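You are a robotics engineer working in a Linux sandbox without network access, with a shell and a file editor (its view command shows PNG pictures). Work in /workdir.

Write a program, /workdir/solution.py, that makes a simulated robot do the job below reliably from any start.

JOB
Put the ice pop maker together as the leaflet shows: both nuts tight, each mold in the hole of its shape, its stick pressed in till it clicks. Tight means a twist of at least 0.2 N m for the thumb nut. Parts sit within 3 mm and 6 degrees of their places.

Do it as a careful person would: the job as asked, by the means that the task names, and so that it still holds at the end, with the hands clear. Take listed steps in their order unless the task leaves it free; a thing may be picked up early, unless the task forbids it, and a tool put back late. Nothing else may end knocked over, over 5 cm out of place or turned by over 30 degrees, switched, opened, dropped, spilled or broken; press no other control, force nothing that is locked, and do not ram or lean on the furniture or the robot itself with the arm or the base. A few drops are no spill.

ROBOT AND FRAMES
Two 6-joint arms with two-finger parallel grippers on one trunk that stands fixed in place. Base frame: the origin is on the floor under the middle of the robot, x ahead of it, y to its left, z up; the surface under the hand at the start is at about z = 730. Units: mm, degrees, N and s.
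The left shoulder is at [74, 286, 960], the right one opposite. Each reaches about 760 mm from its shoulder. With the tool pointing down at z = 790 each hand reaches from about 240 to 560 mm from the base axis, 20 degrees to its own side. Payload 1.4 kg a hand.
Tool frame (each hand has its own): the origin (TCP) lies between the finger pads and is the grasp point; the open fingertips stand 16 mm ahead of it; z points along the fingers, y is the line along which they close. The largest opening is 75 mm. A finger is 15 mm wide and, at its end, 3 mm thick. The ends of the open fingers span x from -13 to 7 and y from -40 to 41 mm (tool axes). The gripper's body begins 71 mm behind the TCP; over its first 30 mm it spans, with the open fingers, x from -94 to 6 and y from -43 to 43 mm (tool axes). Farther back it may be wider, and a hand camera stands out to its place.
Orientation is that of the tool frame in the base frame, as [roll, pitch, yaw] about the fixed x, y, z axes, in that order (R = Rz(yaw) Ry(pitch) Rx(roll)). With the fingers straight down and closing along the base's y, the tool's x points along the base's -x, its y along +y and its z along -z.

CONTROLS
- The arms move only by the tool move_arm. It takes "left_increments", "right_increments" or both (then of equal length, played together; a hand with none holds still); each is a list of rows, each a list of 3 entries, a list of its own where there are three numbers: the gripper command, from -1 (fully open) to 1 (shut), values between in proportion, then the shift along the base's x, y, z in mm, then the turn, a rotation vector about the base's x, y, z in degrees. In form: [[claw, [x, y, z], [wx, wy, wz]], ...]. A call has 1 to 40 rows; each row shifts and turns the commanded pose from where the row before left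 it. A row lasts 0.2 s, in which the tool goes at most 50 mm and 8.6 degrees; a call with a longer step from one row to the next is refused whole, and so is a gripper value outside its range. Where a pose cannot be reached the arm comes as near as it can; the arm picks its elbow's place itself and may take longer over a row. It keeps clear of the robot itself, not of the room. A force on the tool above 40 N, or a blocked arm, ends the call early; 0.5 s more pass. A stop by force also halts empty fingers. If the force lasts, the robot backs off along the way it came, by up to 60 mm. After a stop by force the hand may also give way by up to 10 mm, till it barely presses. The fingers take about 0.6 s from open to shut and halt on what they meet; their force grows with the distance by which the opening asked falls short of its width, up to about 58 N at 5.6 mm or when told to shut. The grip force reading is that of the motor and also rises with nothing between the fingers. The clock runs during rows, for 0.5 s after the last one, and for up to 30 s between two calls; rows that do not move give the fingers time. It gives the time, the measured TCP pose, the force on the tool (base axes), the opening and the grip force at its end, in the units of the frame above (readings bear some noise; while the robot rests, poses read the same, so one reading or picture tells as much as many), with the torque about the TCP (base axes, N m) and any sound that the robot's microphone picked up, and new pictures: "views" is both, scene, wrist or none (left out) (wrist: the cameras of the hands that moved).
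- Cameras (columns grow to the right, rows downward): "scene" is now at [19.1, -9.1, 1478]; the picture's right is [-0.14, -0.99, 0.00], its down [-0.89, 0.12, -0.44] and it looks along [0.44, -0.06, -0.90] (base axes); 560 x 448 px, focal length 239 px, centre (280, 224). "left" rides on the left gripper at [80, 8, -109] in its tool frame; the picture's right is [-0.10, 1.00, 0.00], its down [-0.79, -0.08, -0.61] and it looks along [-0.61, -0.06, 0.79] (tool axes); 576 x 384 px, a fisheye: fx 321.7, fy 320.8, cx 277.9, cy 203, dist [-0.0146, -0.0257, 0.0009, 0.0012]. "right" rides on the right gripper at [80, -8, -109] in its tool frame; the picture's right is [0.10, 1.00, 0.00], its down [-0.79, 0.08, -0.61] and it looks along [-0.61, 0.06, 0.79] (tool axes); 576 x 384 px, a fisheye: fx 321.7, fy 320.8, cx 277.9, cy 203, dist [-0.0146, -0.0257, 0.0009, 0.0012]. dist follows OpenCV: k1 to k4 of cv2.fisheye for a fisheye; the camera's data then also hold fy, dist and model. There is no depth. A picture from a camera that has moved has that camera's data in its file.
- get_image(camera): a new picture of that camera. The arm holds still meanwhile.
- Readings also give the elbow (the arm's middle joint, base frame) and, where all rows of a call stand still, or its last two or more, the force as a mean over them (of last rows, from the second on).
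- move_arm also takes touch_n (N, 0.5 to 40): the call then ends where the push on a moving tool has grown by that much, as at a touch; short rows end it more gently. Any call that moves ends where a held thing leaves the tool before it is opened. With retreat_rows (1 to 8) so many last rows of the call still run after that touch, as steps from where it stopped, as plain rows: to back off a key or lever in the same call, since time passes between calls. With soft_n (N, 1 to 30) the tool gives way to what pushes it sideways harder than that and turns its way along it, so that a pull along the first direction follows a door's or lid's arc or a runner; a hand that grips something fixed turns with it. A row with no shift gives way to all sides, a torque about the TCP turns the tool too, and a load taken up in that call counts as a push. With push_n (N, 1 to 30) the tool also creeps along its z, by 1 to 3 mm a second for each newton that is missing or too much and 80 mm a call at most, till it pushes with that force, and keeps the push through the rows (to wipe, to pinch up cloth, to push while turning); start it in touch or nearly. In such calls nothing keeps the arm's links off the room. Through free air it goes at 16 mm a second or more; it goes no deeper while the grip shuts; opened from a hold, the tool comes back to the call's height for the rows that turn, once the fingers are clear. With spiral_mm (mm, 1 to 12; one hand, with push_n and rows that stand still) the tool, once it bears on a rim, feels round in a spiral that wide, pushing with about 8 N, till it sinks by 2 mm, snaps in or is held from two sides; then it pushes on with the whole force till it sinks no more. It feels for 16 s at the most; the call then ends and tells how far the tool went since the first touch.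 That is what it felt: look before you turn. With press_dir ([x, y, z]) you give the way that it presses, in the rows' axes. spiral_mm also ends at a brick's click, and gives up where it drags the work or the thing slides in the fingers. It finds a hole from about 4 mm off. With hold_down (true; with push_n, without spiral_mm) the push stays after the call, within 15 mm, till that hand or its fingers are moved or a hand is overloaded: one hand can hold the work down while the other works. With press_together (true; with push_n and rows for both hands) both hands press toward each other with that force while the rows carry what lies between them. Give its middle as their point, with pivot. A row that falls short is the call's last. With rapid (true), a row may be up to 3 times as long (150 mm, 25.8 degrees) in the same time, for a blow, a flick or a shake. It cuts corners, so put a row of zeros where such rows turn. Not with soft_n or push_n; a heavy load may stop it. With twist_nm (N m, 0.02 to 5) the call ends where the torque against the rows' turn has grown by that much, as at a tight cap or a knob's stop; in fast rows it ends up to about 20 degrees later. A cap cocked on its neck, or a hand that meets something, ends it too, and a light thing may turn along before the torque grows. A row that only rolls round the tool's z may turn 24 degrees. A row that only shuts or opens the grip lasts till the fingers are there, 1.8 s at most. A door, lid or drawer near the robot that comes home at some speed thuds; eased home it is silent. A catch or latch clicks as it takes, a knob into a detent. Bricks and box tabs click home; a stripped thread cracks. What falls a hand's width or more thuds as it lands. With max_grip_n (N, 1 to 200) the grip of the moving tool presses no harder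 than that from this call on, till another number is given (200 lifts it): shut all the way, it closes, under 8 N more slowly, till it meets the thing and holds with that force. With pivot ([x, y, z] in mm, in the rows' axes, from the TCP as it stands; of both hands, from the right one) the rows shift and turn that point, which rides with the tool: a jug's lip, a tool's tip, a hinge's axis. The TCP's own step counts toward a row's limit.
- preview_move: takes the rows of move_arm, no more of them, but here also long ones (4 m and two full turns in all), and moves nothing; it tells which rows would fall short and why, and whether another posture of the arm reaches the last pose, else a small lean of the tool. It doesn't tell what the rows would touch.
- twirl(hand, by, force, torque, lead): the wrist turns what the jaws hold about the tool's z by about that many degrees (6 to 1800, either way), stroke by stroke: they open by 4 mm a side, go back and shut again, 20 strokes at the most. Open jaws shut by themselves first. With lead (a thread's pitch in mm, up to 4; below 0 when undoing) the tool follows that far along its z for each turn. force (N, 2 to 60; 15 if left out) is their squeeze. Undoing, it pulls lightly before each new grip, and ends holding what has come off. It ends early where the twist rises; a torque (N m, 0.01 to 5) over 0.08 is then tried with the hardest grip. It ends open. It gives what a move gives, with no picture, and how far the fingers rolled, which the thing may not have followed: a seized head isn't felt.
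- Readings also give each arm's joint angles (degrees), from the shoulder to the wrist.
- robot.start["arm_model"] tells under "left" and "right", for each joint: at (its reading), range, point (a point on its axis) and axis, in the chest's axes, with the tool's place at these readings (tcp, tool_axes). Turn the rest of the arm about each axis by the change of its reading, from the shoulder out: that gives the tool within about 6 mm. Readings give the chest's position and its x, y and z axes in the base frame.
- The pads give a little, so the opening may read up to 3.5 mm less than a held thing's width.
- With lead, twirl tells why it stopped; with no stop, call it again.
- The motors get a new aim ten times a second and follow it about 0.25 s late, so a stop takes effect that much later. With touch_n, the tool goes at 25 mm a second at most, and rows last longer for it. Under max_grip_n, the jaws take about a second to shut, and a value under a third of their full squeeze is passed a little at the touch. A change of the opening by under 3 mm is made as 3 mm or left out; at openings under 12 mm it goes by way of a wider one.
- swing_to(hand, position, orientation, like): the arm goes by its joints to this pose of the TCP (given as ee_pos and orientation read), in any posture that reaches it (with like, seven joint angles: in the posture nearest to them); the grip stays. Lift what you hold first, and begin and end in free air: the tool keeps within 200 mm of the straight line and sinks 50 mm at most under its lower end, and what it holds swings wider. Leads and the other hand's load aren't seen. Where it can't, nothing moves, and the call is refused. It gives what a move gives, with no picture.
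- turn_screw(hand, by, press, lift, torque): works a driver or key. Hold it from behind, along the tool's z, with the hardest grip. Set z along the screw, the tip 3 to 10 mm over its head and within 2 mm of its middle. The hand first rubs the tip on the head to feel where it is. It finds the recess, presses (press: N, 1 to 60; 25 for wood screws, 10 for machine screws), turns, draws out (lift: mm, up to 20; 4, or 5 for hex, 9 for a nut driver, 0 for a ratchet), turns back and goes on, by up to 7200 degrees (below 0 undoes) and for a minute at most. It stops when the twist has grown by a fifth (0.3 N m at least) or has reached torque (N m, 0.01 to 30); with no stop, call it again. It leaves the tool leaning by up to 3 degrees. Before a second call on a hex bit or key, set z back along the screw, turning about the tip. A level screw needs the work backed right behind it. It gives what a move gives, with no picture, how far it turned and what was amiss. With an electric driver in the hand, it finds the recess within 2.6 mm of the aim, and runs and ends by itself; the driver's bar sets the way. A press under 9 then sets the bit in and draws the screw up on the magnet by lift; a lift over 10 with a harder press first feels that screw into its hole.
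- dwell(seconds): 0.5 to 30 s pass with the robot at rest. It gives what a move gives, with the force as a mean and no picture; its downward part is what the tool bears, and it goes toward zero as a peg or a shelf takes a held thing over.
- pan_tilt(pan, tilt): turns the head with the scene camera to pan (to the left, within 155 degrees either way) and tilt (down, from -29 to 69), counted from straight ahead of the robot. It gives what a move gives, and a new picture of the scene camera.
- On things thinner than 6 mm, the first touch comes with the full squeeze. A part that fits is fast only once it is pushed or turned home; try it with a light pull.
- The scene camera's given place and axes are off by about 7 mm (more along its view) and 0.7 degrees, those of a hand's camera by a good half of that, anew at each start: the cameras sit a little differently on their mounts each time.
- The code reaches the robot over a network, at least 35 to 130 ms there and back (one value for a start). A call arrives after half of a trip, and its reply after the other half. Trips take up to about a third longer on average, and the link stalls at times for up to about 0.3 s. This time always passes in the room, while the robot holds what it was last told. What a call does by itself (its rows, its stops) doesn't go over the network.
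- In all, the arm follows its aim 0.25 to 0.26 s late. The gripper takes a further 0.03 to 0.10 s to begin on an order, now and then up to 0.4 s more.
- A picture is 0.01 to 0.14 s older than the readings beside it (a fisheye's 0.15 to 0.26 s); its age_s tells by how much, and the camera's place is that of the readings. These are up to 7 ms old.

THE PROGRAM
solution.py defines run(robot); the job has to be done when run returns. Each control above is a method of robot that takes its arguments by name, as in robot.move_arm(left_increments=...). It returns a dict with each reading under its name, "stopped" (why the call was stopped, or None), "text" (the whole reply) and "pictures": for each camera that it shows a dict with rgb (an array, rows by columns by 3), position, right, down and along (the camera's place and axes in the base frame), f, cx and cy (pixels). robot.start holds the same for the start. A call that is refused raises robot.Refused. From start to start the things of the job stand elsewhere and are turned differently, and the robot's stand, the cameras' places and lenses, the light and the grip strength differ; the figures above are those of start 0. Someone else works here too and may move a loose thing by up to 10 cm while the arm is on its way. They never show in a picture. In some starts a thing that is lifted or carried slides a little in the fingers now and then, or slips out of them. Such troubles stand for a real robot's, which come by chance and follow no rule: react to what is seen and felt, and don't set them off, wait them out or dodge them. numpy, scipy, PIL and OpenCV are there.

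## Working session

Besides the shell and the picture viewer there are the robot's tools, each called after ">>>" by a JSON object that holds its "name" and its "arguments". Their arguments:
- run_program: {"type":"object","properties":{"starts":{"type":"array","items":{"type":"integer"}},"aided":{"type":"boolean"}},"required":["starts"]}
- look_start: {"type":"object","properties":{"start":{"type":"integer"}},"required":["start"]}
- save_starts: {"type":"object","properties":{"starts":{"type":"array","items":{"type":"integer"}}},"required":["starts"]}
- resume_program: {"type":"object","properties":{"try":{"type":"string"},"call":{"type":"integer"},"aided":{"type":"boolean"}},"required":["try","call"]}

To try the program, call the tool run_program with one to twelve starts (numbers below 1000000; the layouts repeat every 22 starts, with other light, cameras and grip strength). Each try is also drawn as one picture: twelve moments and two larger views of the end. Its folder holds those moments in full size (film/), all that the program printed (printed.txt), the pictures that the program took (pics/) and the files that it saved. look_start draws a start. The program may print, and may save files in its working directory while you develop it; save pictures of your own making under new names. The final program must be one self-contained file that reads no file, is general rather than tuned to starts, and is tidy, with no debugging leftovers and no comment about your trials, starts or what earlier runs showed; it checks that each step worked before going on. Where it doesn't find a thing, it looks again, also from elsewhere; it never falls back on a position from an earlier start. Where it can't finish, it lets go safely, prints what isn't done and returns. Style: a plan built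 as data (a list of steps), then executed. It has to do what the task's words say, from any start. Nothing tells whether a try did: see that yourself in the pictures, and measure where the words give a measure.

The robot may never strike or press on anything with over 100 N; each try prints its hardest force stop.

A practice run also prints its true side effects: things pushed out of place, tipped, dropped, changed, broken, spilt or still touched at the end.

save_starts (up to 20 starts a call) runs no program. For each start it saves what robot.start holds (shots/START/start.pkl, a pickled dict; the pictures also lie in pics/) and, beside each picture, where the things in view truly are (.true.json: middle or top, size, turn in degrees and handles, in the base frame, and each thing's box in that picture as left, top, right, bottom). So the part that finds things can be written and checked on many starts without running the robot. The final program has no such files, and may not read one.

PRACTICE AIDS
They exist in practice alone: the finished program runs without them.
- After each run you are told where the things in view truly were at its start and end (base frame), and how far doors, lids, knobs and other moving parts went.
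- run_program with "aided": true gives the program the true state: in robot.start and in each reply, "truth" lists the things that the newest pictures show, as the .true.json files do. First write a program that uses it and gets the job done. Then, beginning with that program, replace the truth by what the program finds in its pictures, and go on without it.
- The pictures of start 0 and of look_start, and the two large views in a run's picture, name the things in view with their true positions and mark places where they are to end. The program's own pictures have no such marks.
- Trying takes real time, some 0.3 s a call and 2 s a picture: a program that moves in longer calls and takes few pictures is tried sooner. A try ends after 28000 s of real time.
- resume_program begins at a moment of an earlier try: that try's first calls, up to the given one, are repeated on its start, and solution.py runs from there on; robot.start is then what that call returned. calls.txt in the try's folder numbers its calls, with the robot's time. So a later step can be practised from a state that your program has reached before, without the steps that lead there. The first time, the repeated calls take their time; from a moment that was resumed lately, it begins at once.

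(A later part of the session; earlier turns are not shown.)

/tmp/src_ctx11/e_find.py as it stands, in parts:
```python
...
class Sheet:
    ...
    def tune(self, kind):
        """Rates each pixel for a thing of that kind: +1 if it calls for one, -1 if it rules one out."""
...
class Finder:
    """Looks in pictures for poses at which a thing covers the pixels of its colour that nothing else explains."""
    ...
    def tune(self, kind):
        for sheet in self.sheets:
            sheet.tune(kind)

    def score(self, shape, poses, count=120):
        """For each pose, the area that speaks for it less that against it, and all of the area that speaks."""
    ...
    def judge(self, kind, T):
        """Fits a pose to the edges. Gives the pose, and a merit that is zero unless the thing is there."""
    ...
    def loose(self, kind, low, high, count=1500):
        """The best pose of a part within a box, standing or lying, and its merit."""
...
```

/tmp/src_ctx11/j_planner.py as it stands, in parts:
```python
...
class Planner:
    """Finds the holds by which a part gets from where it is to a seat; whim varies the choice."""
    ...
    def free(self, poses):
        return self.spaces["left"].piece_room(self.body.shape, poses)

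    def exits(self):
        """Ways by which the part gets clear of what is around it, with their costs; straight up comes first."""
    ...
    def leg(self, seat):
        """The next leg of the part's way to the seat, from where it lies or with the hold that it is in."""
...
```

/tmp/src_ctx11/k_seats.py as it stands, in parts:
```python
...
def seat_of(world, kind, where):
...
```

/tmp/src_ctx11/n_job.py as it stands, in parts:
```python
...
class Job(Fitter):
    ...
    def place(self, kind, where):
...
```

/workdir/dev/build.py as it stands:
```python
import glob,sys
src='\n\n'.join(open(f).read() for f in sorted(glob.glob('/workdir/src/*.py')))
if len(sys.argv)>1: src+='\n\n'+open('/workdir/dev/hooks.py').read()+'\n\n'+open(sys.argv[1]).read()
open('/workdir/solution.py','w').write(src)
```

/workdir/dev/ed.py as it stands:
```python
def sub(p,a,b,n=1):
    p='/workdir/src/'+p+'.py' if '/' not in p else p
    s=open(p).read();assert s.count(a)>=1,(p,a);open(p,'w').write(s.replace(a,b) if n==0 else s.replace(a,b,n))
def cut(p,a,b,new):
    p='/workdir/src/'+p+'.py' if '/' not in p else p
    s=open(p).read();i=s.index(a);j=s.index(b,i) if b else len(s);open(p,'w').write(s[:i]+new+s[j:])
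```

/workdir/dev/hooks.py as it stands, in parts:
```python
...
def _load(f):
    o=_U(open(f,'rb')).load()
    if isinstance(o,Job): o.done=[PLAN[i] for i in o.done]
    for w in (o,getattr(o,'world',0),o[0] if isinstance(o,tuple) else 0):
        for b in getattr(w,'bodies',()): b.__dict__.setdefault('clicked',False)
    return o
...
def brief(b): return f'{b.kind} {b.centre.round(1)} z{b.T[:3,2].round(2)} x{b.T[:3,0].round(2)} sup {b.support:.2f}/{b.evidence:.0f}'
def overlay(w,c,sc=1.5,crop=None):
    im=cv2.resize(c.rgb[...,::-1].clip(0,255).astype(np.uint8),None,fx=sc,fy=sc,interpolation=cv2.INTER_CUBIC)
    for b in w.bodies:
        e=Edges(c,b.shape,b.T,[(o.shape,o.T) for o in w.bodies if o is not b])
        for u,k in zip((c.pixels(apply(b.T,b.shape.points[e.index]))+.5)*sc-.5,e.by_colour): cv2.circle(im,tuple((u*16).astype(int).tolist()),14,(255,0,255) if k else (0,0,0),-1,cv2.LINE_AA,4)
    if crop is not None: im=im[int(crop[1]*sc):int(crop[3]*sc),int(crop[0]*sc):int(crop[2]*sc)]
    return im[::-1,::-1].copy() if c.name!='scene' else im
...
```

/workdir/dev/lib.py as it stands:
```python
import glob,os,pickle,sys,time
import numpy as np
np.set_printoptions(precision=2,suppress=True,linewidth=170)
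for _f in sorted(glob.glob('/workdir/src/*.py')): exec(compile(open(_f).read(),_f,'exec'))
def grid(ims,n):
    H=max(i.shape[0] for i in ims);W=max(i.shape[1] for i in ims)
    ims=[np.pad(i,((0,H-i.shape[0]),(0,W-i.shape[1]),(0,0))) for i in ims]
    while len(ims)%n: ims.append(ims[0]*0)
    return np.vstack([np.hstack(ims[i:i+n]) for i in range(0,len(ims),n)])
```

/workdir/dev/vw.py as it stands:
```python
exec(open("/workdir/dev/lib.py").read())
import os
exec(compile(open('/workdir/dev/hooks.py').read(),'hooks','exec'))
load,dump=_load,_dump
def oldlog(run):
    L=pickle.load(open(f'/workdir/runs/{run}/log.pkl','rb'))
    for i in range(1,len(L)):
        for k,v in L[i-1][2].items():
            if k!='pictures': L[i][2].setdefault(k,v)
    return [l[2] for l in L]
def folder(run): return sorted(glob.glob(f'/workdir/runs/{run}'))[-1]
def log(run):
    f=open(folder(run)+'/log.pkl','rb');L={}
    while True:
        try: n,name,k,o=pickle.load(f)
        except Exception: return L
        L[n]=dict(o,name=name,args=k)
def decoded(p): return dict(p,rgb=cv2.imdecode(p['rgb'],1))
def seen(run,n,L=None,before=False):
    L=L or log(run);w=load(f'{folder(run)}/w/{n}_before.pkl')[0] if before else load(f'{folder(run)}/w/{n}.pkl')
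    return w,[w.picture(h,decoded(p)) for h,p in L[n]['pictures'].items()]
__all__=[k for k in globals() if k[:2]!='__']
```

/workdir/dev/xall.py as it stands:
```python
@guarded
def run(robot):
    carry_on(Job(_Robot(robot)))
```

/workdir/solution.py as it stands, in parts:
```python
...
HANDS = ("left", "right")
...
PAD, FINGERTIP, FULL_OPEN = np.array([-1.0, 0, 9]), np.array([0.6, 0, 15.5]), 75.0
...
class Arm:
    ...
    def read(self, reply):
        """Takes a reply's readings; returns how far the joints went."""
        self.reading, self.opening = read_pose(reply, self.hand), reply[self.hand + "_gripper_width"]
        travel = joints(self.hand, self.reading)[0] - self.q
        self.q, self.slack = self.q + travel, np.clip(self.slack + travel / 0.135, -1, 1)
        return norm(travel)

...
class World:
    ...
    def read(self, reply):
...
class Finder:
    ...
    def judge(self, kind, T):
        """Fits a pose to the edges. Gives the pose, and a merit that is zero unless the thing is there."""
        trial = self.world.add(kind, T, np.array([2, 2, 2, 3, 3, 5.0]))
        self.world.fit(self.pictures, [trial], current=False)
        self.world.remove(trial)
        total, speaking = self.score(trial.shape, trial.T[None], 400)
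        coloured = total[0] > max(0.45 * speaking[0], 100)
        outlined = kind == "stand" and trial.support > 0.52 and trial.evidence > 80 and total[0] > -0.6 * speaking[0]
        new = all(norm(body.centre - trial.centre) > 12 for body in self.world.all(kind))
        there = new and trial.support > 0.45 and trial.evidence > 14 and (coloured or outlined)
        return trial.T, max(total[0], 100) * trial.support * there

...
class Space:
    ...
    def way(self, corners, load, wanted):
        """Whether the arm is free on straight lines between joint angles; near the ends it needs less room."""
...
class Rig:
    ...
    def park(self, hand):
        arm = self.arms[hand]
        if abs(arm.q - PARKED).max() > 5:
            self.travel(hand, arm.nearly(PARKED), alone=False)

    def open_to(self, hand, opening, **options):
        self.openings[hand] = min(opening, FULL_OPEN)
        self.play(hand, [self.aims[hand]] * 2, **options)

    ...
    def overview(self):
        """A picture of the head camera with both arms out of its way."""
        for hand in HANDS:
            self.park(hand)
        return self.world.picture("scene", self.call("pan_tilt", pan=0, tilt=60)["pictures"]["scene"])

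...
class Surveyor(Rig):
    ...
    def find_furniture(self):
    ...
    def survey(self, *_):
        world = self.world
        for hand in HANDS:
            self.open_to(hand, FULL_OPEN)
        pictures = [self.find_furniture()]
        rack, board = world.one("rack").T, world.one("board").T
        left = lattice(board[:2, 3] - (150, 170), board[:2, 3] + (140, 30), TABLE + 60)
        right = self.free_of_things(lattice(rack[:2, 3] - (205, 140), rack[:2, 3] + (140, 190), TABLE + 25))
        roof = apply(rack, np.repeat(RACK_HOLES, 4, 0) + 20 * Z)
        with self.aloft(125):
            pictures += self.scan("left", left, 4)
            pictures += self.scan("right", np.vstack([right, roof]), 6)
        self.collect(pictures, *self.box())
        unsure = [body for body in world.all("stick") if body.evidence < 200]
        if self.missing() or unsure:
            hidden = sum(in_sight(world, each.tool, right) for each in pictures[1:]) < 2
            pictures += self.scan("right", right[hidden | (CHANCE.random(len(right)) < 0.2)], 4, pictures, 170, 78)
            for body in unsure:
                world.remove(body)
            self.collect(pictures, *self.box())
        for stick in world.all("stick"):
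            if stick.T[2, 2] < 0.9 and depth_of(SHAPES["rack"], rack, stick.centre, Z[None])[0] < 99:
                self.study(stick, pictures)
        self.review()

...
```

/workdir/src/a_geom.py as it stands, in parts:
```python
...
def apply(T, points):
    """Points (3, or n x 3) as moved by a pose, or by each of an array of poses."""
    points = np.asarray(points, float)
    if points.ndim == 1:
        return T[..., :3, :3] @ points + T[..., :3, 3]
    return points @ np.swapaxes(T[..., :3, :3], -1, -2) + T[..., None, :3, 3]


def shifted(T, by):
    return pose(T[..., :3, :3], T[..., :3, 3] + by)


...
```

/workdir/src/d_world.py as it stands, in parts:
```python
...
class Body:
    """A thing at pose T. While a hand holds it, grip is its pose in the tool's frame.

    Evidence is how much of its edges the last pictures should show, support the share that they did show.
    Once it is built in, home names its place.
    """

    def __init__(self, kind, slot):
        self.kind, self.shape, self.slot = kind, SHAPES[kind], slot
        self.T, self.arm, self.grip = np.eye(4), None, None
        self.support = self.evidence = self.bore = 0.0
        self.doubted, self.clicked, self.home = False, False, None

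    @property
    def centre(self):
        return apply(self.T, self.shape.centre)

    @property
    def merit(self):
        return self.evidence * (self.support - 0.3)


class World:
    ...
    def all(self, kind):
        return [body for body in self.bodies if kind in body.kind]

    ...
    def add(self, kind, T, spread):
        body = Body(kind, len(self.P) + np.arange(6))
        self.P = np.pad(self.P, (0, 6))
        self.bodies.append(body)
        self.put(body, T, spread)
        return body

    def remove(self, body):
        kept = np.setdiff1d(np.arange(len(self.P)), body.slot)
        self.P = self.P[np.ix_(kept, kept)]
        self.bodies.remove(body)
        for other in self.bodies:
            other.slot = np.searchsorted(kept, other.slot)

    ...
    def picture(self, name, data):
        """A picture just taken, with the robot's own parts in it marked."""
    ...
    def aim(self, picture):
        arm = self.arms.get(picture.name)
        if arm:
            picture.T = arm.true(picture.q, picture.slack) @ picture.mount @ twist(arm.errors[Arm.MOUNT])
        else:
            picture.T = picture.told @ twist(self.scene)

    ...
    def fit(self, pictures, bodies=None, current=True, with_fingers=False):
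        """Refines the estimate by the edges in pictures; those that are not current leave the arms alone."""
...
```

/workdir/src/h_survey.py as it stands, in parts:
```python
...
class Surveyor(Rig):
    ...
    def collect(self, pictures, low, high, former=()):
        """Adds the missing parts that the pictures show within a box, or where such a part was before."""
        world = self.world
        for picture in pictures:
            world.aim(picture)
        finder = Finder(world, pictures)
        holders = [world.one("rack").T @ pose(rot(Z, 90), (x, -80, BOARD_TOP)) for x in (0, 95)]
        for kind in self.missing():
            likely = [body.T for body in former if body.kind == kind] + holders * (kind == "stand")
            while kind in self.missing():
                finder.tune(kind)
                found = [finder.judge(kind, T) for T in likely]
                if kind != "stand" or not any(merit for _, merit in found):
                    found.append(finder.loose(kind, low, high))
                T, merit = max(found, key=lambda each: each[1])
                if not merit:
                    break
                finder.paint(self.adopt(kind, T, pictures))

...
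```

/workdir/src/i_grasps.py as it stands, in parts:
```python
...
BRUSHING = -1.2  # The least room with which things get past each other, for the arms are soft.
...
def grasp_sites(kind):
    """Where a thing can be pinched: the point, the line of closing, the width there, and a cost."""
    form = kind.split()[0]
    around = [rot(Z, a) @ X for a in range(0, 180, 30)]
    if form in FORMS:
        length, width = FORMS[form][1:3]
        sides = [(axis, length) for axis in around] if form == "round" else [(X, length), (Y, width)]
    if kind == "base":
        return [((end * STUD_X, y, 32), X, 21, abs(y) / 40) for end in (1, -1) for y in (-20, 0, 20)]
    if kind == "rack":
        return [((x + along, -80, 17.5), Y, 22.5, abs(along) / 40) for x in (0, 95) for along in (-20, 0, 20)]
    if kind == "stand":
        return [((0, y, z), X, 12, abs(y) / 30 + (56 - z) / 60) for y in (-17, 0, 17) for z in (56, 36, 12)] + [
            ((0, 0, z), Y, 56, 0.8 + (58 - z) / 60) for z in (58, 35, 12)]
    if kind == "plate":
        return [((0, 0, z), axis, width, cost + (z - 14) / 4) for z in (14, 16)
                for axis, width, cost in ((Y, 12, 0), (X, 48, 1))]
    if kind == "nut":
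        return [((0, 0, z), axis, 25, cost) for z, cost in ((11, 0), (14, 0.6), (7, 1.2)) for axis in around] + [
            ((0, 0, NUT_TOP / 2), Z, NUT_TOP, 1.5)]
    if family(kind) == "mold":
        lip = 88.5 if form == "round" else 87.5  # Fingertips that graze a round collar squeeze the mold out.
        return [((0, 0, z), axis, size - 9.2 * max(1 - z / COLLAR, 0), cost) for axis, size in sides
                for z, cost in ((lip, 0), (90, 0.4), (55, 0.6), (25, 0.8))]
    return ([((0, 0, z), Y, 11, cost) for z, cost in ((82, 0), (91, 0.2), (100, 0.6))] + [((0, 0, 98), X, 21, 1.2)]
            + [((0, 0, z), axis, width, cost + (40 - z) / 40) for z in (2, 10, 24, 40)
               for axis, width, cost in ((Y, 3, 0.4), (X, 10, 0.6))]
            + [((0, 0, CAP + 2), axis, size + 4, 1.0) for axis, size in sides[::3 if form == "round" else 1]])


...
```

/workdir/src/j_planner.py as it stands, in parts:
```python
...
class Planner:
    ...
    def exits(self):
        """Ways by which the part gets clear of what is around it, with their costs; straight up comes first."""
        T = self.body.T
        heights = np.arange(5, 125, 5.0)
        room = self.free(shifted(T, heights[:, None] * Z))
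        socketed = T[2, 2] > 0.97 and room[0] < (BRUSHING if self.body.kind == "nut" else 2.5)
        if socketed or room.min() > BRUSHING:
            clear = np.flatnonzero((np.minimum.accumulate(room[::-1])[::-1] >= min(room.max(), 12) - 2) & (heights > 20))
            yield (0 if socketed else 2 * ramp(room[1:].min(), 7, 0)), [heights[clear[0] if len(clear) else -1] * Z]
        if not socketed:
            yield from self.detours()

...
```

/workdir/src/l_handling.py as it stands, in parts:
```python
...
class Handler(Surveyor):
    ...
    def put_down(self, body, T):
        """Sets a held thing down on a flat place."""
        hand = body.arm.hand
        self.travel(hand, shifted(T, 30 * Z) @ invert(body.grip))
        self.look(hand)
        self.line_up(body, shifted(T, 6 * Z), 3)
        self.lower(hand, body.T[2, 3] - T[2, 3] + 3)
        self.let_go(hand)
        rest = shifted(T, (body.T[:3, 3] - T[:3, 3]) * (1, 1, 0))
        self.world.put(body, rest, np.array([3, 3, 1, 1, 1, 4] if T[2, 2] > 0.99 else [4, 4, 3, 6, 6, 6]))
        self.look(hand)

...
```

View /workdir/v/a.png

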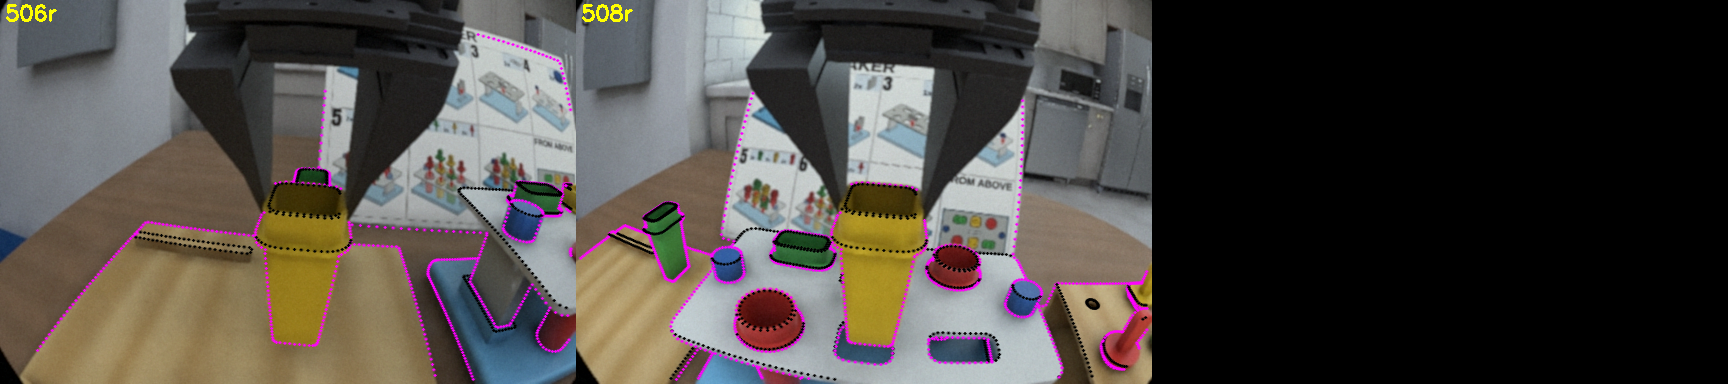

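```bash
cd /workdir/dev; cat > /tmp/e5.py <<'EOF'
from ed import *
sub('i_grasps','((lip, 0), (90, 0.4), (55','((lip, 0), (lip + 1.5, 0.4), (55')
sub('j_planner','''        T = self.body.T
        heights = np.arange(5, 125, 5.0)
        room = self.free(shifted(T, heights[:, None] * Z))
        socketed = T[2, 2] > 0.97 and room[0] < (BRUSHING if self.body.kind == "nut" else 2.5)
''','''        T, nut = self.body.T, self.body.kind == "nut"
        heights, up = np.arange(5, 125, 5.0), T[:3, 2] if 0.85 < T[2, 2] < 0.97 and not nut else Z
        room = self.free(shifted(T, heights[:, None] * up))
        socketed = T[:3, 2] @ up > 0.97 and room[0] < (BRUSHING if nut else 2.5)
''')
sub('j_planner','[heights[clear[0] if len(clear) else -1] * Z]','[heights[clear[0] if len(clear) else -1] * up]')
sub('d_world','''    Once it is built in, home names its place.
''','''    On its way to a seat, goal is its pose there. Once it is built in, home names its place.
''')
sub('d_world','self.doubted, self.clicked, self.home = False, False, None','self.doubted, self.clicked, self.goal, self.home = False, False, None, None')
sub('h_survey','''            likely = [body.T for body in former if body.kind == kind] + holders * (kind == "stand")
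''','''            likely = [T for body in former if body.kind == kind for T in (body.T, body.goal) if T is not None]
            likely += holders * (kind == "stand")
''')
sub('m_fitting','''        hand = body.arm.hand

        def over(height):''','''        hand, body.goal = body.arm.hand, seat.parent.T @ T

        def over(height):''')
sub('/workdir/dev/hooks.py',"b.__dict__.setdefault('clicked',False)","b.__dict__.setdefault('clicked',False);b.__dict__.setdefault('goal',None)")
EOF
PYTHONPATH=. python3 /tmp/e5.py; cat > t91.py <<'EOF'
from vw import *
run='035_start34';L=log(run)
w=load(f'{folder(run)}/w/524.pkl') if os.path.exists(f'{folder(run)}/w/524.pkl') else load(f'{folder(run)}/w/525.pkl')
P=[]
for k in range(517,526):
    if L[k]['pictures']:
        if os.path.exists(f'{folder(run)}/w/{k}.pkl'): P+=seen(run,k,L)[1]
        else: P+=[w.picture('scene',decoded(L[k]['pictures']['scene']))]
print(len(P),[ (t['centre'],t['tilt']) for t in L[525]['truth'] if t['name']=='square mold'])
b=[b for b in w.all('square mold') if not b.home][0];print(brief(b));w.remove(b)
for p in P: w.aim(p)
f=Finder(w,P);f.tune('square mold');s=seat_of(w,'square mold','near')
for T in (s.parent.T@s.poses[0],b.T):
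    T,m=f.judge('square mold',T);print(apply(T,b.shape.centre),m)
T,m=f.loose('square mold',np.array([150,-400,730]),np.array([600,100,900]));print(T is not None and apply(T,b.shape.centre),m)
w=load(f'{folder("035_start45")}/w/job342.pkl').world;b=[b for b in w.all('stand') if not b.home][0];print(brief(b),list(Planner(w,b).exits())[:2])
l=Planner(w,b).leg(seat_of(w,'stand','right'));print(l.cost,l.to,l.hold[2:])
EOF
python3 t91.py
```

```text
4 [([383.0, -163.0, 797.0], 0), ([468.0, -157.0, 797.0], 0)]
square mold [ 382.7 -148.1  750. ] z[-0.  0.  1.] x[-0.08  1.   -0.  ] sup 0.14/42
[ 383.54 -147.44  797.18] 0.0
[ 382.71 -148.01  750.01] 0.0
False 0.0
stand [ 536.6 -452.5  780.3] z[-0.   -0.36  0.93] x[0.   0.93 0.36] sup 0.78/147 [(0, [array([ -0.07, -10.71,  28.02])])]
0.5329478666219358 seat (np.float64(12.0), np.float64(0.09314287454231263), [array([ -0.07, -10.71,  28.02])], None)
```

```bash
cd /workdir/dev; cat >> t91.py <<'EOF'
w=load(f'{folder(run)}/w/525.pkl');b=[b for b in w.all('square mold') if not b.home][0];w.remove(b)
f=Finder(w,P);f.tune('square mold');t=w.add('square mold',s.parent.T@s.poses[0],np.array([2,2,2,3,3,5.]));w.fit(P,[t],current=False);print(brief(t),f.score(t.shape,t.T[None],400),[brief(b) for b in w.all('square mold')])
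cv2.imwrite('/workdir/v/a.png',np.hstack([overlay(w,p,1) for p in P[1:]]))
EOF
python3 t91.py | tail -1
```

```text
square mold [ 383.5 -147.4  797.2] z[-0.   -0.01  1.  ] x[ 0.1  -0.99 -0.01] sup 0.66/326 (array([2734.86]), array([6537.94])) ['square mold [ 468.7 -141.7  797.5] z[ 0.01 -0.    1.  ] x[-0.09  1.    0.  ] sup 0.49/33', 'square mold [ 383.5 -147.4  797.2] z[-0.   -0.01  1.  ] x[ 0.1  -0.99 -0.01] sup 0.66/326']
```

View /workdir/v/a.png

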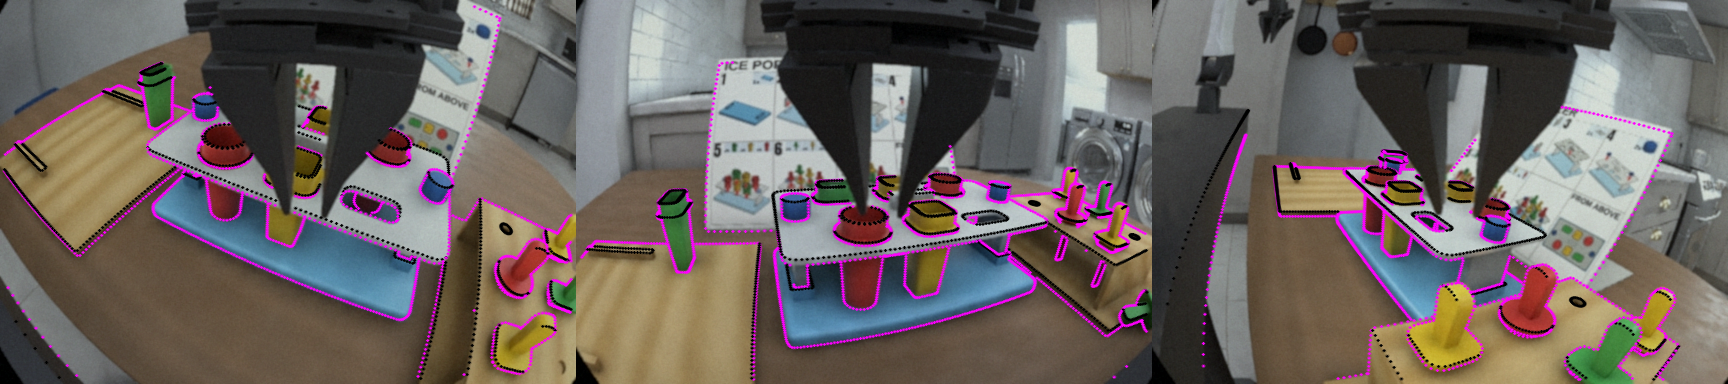

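```bash
cd /workdir/dev; cat > /tmp/e6.py <<'EOF'
from ed import *
sub('e_find','''        coloured = total[0] > max(0.45 * speaking[0], 100)
        outlined = kind == "stand" and trial.support > 0.52 and trial.evidence > 80 and total[0] > -0.6 * speaking[0]
''','''        coloured = total[0] > max(0.45 * speaking[0], 100)
        support, evidence, share = (0.52, 80, -0.6) if kind == "stand" else (0.6, 150, 0.2)
        outlined = trial.support > support and trial.evidence > evidence and total[0] > share * speaking[0]
''')
sub('g_rig','''        """A picture of the head camera with both arms out of its way."""
        for hand in HANDS:
            self.park(hand)
''','''        """A picture of the head camera with both arms out of its way, and empty hands open for further looks."""
        for hand in HANDS:
            self.park(hand)
            if not self.arms[hand].load:
                self.open_to(hand, FULL_OPEN)
''')
sub('h_survey','''        for hand in HANDS:
            self.open_to(hand, FULL_OPEN)
        pictures = [self.find_furniture()]''','''        pictures = [self.find_furniture()]''')
EOF
PYTHONPATH=. python3 /tmp/e6.py; cd ..; python3 dev/build.py /workdir/dev/xall.py; python3 -c "import ast;ast.parse(open('solution.py').read())"
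```

```text
(no output)
```

>>> {"name": "run_program", "arguments": {"starts": [37,39,41,67,56,69], "aided": true}}

```text
start 37: the program ran to its end; ended at 1721 s after 914 calls; force stops 0; side effects: none; picture: runs/036_start37/film.png
truly, at the start (base frame, mm): freezer base middle [440.0, -165.0, 747.0], turned -90.0 degrees; end stand middle [390.0, -550.0, 782.0], turned -90.0 degrees; end stand middle [485.0, -550.0, 782.0], turned -90.0 degrees; mold plate middle [390.0, 210.0, 761.0], turned 0.0 degrees; round mold middle [300.0, 100.0, 782.0], turned 0.0 degrees; round mold middle [300.0, 38.0, 782.0], turned 0.0 degrees; square mold middle [390.0, 100.0, 782.0], turned 0.0 degrees; square mold middle [390.0, 38.0, 782.0], turned 0.0 degrees; flat mold middle [480.0, 100.0, 782.0], turned 0.0 degrees; flat mold middle [480.0, 38.0, 782.0], turned 0.0 degrees; thumb nut middle [231.0, -571.0, 739.0], turned -3.0 degrees; thumb nut middle [300.0, -582.0, 747.0], turned -97.0 degrees; round pop stick middle [390.0, -380.0, 800.0], turned -90.0 degrees; round pop stick middle [273.0, -447.0, 799.0], turned -84.0 degrees; square pop stick middle [465.0, -455.0, 800.0], turned -90.0 degrees; square pop stick middle [315.0, -380.0, 800.0], turned -90.0 degrees
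truly, at the end (base frame, mm): freezer base middle [435.0, -160.0, 747.0], turned -89.0 degrees; end stand middle [437.0, -278.0, 794.0], turned -90.0 degrees; mold plate middle [435.0, -160.0, 831.0], turned -89.0 degrees; round mold middle [392.0, -94.0, 797.0], turned -27.0 degrees; round mold middle [479.0, -226.0, 797.0], turned -73.0 degrees; square mold middle [392.0, -162.0, 797.0], turned -89.0 degrees; square mold middle [478.0, -159.0, 797.0], turned -89.0 degrees; flat mold middle [393.0, -227.0, 797.0], turned -89.0 degrees; flat mold middle [476.0, -93.0, 797.0], turned -89.0 degrees; thumb nut middle [432.0, -42.0, 834.0], turned 142.0 degrees; thumb nut middle [437.0, -278.0, 834.0], turned 93.0 degrees; round pop stick middle [479.0, -226.0, 834.0], turned 87.0 degrees; round pop stick middle [392.0, -94.0, 834.0], turned 89.0 degrees; square pop stick middle [392.0, -162.0, 834.0], turned 91.0 degrees; square pop stick middle [478.0, -159.0, 834.0], turned 94.0 degrees; flat pop stick middle [394.0, -226.0, 834.0], turned 91.0 degrees
left [] fails 0 t 1721.3

start 39: the program ran to its end; ended at 1851 s after 982 calls; force stops 0; side effects: none; picture: runs/036_start39/film.png
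truly, at the start (base frame, mm): freezer base middle [390.0, -15.0, 747.0], turned -90.0 degrees; end stand middle [340.0, -400.0, 782.0], turned -90.0 degrees; end stand middle [435.0, -400.0, 782.0], turned -90.0 degrees; mold plate middle [340.0, 360.0, 761.0], turned 0.0 degrees; round mold middle [250.0, 250.0, 782.0], turned 0.0 degrees; round mold middle [206.0, 182.0, 782.0], turned 32.0 degrees; square mold middle [340.0, 250.0, 782.0], turned 0.0 degrees; square mold middle [340.0, 188.0, 782.0], turned 0.0 degrees; flat mold middle [430.0, 250.0, 782.0], turned 0.0 degrees; flat mold middle [430.0, 188.0, 782.0], turned 0.0 degrees; thumb nut middle [186.0, -394.0, 744.0], turned 47.0 degrees; thumb nut middle [256.0, -417.0, 747.0], turned -141.0 degrees; round pop stick middle [340.0, -230.0, 800.0], turned -90.0 degrees; round pop stick middle [205.0, -284.0, 762.0], turned 77.0 degrees; square pop stick middle [409.0, -348.0, 760.0], turned -35.0 degrees; square pop stick middle [199.0, -210.0, 761.0], turned -151.0 degrees
truly, at the end (base frame, mm): freezer base middle [390.0, -15.0, 747.0], turned -90.0 degrees; end stand middle [390.0, -133.0, 794.0], turned -91.0 degrees; mold plate middle [390.0, -16.0, 831.0], turned -90.0 degrees; round mold middle [434.0, -81.0, 797.0], turned -62.0 degrees; round mold middle [346.0, 50.0, 797.0], turned -9.0 degrees; square mold middle [347.0, -15.0, 797.0], turned -90.0 degrees; square mold middle [433.0, -15.0, 797.0], turned 0.0 degrees; flat mold middle [347.0, -81.0, 797.0], turned -90.0 degrees; flat mold middle [433.0, 51.0, 797.0], turned 91.0 degrees; thumb nut middle [390.0, 103.0, 834.0], turned 114.0 degrees; thumb nut middle [390.0, -133.0, 834.0], turned 77.0 degrees; round pop stick middle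 [434.0, -81.0, 834.0], turned -90.0 degrees; round pop stick middle [346.0, 50.0, 834.0], turned -88.0 degrees; square pop stick middle [347.0, -15.0, 834.0], turned 90.0 degrees; square pop stick middle [433.0, -15.0, 834.0], turned 90.0 degrees; flat pop stick middle [433.0, 52.0, 834.0], turned -88.0 degrees
left [] fails 0 t 1850.7

start 41: the program ran to its end; ended at 2478 s after 1396 calls; force stops 1, the hardest at 40 N; side effects: none; picture: runs/036_start41/film.png
truly, at the start (base frame, mm): freezer base middle [540.0, -15.0, 747.0], turned -90.0 degrees; end stand middle [490.0, -400.0, 782.0], turned -90.0 degrees; end stand middle [585.0, -400.0, 782.0], turned -90.0 degrees; mold plate middle [490.0, 360.0, 761.0], turned 0.0 degrees; round mold middle [400.0, 250.0, 782.0], turned 0.0 degrees; round mold middle [362.0, 187.0, 782.0], turned -98.0 degrees; square mold middle [490.0, 250.0, 782.0], turned 0.0 degrees; square mold middle [490.0, 188.0, 782.0], turned 0.0 degrees; flat mold middle [580.0, 250.0, 782.0], turned 0.0 degrees; flat mold middle [580.0, 188.0, 782.0], turned 0.0 degrees; thumb nut middle [422.0, -421.0, 747.0], turned 78.0 degrees; thumb nut middle [334.0, -254.0, 744.0], turned -161.0 degrees; round pop stick middle [490.0, -230.0, 800.0], turned -90.0 degrees; round pop stick middle [445.0, -357.0, 762.0], turned -112.0 degrees; square pop stick middle [565.0, -305.0, 800.0], turned -90.0 degrees; square pop stick middle [360.0, -205.0, 760.0], turned -92.0 degrees
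truly, at the end (base frame, mm): freezer base middle [454.0, -13.0, 747.0], turned -90.0 degrees; end stand middle [455.0, -131.0, 794.0], turned -90.0 degrees; end stand middle [454.0, 105.0, 794.0], turned -91.0 degrees; mold plate middle [454.0, -12.0, 831.0], turned -89.0 degrees; round mold middle [410.0, 54.0, 797.0], turned -29.0 degrees; round mold middle [497.0, -77.0, 797.0], turned -147.0 degrees; square mold middle [411.0, -12.0, 797.0], turned 1.0 degrees; square mold middle [497.0, -11.0, 797.0], turned 90.0 degrees; flat mold middle [496.0, 54.0, 797.0], turned -89.0 degrees; flat mold middle [412.0, -78.0, 797.0], turned -89.0 degrees; thumb nut middle [455.0, -131.0, 834.0], turned 170.0 degrees; thumb nut middle [454.0, 105.0, 834.0], turned 153.0 degrees; round pop stick middle [497.0, -77.0, 834.0], turned -97.0 degrees; round pop stick middle [410.0, 54.0, 834.0], turned -89.0 degrees; square pop stick middle [497.0, -11.0, 834.0], turned -88.0 degrees; square pop stick middle [411.0, -12.0, 834.0], turned -91.0 degrees
left [] fails 8 t 2478.1

start 67: the program ran to its end; ended at 2230 s after 975 calls; force stops 0; side effects: pop nut on the floor; picture: runs/036_start67/film.png
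truly, at the start (base frame, mm): freezer base middle [490.0, -65.0, 747.0], turned -90.0 degrees; end stand middle [440.0, -450.0, 782.0], turned -90.0 degrees; end stand middle [535.0, -450.0, 782.0], turned -90.0 degrees; mold plate middle [440.0, 310.0, 761.0], turned 0.0 degrees; round mold middle [350.0, 200.0, 782.0], turned 0.0 degrees; round mold middle [350.0, 138.0, 782.0], turned 0.0 degrees; square mold middle [440.0, 200.0, 782.0], turned 0.0 degrees; square mold middle [440.0, 138.0, 782.0], turned 0.0 degrees; flat mold middle [530.0, 200.0, 782.0], turned 0.0 degrees; flat mold middle [530.0, 138.0, 782.0], turned 0.0 degrees; thumb nut middle [344.0, -421.0, 747.0], turned 93.0 degrees; thumb nut middle [282.0, -386.0, 744.0], turned -65.0 degrees; round pop stick middle [297.0, -236.0, 762.0], turned 90.0 degrees; round pop stick middle [365.0, -355.0, 800.0], turned -90.0 degrees; square pop stick middle [515.0, -355.0, 800.0], turned -90.0 degrees; square pop stick middle [365.0, -280.0, 800.0], turned -90.0 degrees
truly, at the end (base frame, mm): freezer base middle [438.0, -62.0, 747.0], turned -87.0 degrees; end stand middle [432.0, 56.0, 794.0], turned -87.0 degrees; end stand middle [445.0, -180.0, 794.0], turned -87.0 degrees; mold plate middle [438.0, -62.0, 831.0], turned -86.0 degrees; round mold middle [350.0, 200.0, 782.0], turned 0.0 degrees; round mold middle [350.0, 138.0, 782.0], turned 0.0 degrees; square mold middle [440.0, 200.0, 782.0], turned 0.0 degrees; square mold middle [440.0, 138.0, 782.0], turned 0.0 degrees; flat mold middle [530.0, 200.0, 782.0], turned 0.0 degrees; flat mold middle [530.0, 138.0, 782.0], turned 0.0 degrees; thumb nut middle [445.0, -180.0, 834.0], turned -121.0 degrees; round pop stick middle [297.0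, -236.0, 762.0], turned 90.0 degrees; round pop stick middle [365.0, -355.0, 800.0], turned -90.0 degrees; square pop stick middle [515.0, -355.0, 800.0], turned -90.0 degrees; square pop stick middle [365.0, -280.0, 800.0], turned -90.0 degrees; flat pop stick middle [515.0, -280.0, 800.0], turned -90.0 degrees
left ['screw left nut', 'place far round mold', 'place far square mold'] fails 13 t 2230.2

start 56: the program ran to its end; ended at 1789 s after 959 calls; force stops 0; side effects: none; picture: runs/036_start56/film.png
truly, at the start (base frame, mm): freezer base middle [440.0, -165.0, 747.0], turned -90.0 degrees; end stand middle [390.0, -550.0, 782.0], turned -90.0 degrees; end stand middle [485.0, -550.0, 782.0], turned -90.0 degrees; mold plate middle [390.0, 210.0, 761.0], turned 0.0 degrees; round mold middle [300.0, 100.0, 782.0], turned 0.0 degrees; round mold middle [300.0, 38.0, 782.0], turned 0.0 degrees; square mold middle [390.0, 100.0, 782.0], turned 0.0 degrees; square mold middle [390.0, 38.0, 782.0], turned 0.0 degrees; flat mold middle [480.0, 100.0, 782.0], turned 0.0 degrees; flat mold middle [480.0, 38.0, 782.0], turned 0.0 degrees; thumb nut middle [315.0, -520.0, 747.0], turned -90.0 degrees; thumb nut middle [275.0, -580.0, 747.0], turned -90.0 degrees; round pop stick middle [390.0, -380.0, 800.0], turned -90.0 degrees; round pop stick middle [231.0, -511.0, 754.0], turned -170.0 degrees; square pop stick middle [465.0, -455.0, 800.0], turned -90.0 degrees; square pop stick middle [315.0, -380.0, 800.0], turned -90.0 degrees
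truly, at the end (base frame, mm): freezer base middle [435.0, -163.0, 747.0], turned -88.0 degrees; end stand middle [432.0, -45.0, 794.0], turned -89.0 degrees; end stand middle [440.0, -281.0, 794.0], turned -89.0 degrees; mold plate middle [435.0, -163.0, 831.0], turned -88.0 degrees; round mold middle [390.0, -99.0, 797.0], turned -27.0 degrees; round mold middle [481.0, -227.0, 797.0], turned -60.0 degrees; square mold middle [393.0, -165.0, 797.0], turned -88.0 degrees; square mold middle [478.0, -161.0, 797.0], turned 3.0 degrees; flat mold middle [395.0, -231.0, 797.0], turned -88.0 degrees; flat mold middle [476.0, -95.0, 797.0], turned -88.0 degrees; thumb nut middle [432.0, -45.0, 834.0], turned -27.0 degrees; thumb nut middle [440.0, -281.0, 834.0], turned 70.0 degrees; round pop stick middle [481.0, -227.0, 834.0], turned -94.0 degrees; round pop stick middle [390.0, -99.0, 834.0], turned -86.0 degrees; square pop stick middle [393.0, -165.0, 834.0], turned 93.0 degrees; square pop stick middle [478.0, -161.0, 834.0], turned 93.0 degrees
left [] fails 1 t 1788.6

start 69: the program ran to its end; ended at 2329 s after 1257 calls; force stops 0; side effects: none; picture: runs/036_start69/film.png
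truly, at the start (base frame, mm): freezer base middle [562.0, -61.0, 747.0], turned -88.0 degrees; end stand middle [540.0, -450.0, 782.0], turned -90.0 degrees; end stand middle [635.0, -450.0, 782.0], turned -90.0 degrees; mold plate middle [540.0, 310.0, 761.0], turned 0.0 degrees; round mold middle [450.0, 200.0, 782.0], turned 0.0 degrees; round mold middle [427.0, 118.0, 782.0], turned -92.0 degrees; square mold middle [540.0, 200.0, 782.0], turned 0.0 degrees; square mold middle [540.0, 138.0, 782.0], turned 0.0 degrees; flat mold middle [630.0, 200.0, 782.0], turned 0.0 degrees; flat mold middle [630.0, 138.0, 782.0], turned 0.0 degrees; thumb nut middle [383.0, -475.0, 744.0], turned 150.0 degrees; thumb nut middle [414.0, -338.0, 747.0], turned 18.0 degrees; round pop stick middle [470.0, -440.0, 762.0], turned 83.0 degrees; round pop stick middle [465.0, -355.0, 800.0], turned -90.0 degrees; square pop stick middle [615.0, -355.0, 800.0], turned -90.0 degrees; square pop stick middle [358.0, -275.0, 753.0], turned 175.0 degrees
truly, at the end (base frame, mm): freezer base middle [446.0, -60.0, 747.0], turned -89.0 degrees; end stand middle [444.0, 58.0, 794.0], turned -90.0 degrees; end stand middle [448.0, -178.0, 794.0], turned -90.0 degrees; mold plate middle [446.0, -60.0, 831.0], turned -89.0 degrees; round mold middle [402.0, 4.0, 797.0], turned 1.0 degrees; round mold middle [491.0, -125.0, 797.0], turned -115.0 degrees; square mold middle [403.0, -60.0, 797.0], turned -89.0 degrees; square mold middle [489.0, -59.0, 797.0], turned 1.0 degrees; flat mold middle [488.0, 7.0, 797.0], turned -89.0 degrees; flat mold middle [405.0, -127.0, 797.0], turned -89.0 degrees; thumb nut middle [448.0, -178.0, 834.0], turned -91.0 degrees; thumb nut middle [444.0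, 58.0, 834.0], turned -87.0 degrees; round pop stick middle [402.0, 4.0, 834.0], turned 92.0 degrees; round pop stick middle [491.0, -125.0, 834.0], turned -94.0 degrees; square pop stick middle [489.0, -59.0, 834.0], turned -89.0 degrees; square pop stick middle [403.0, -60.0, 834.0], turned 93.0 degrees
left [] fails 4 t 2328.5
```

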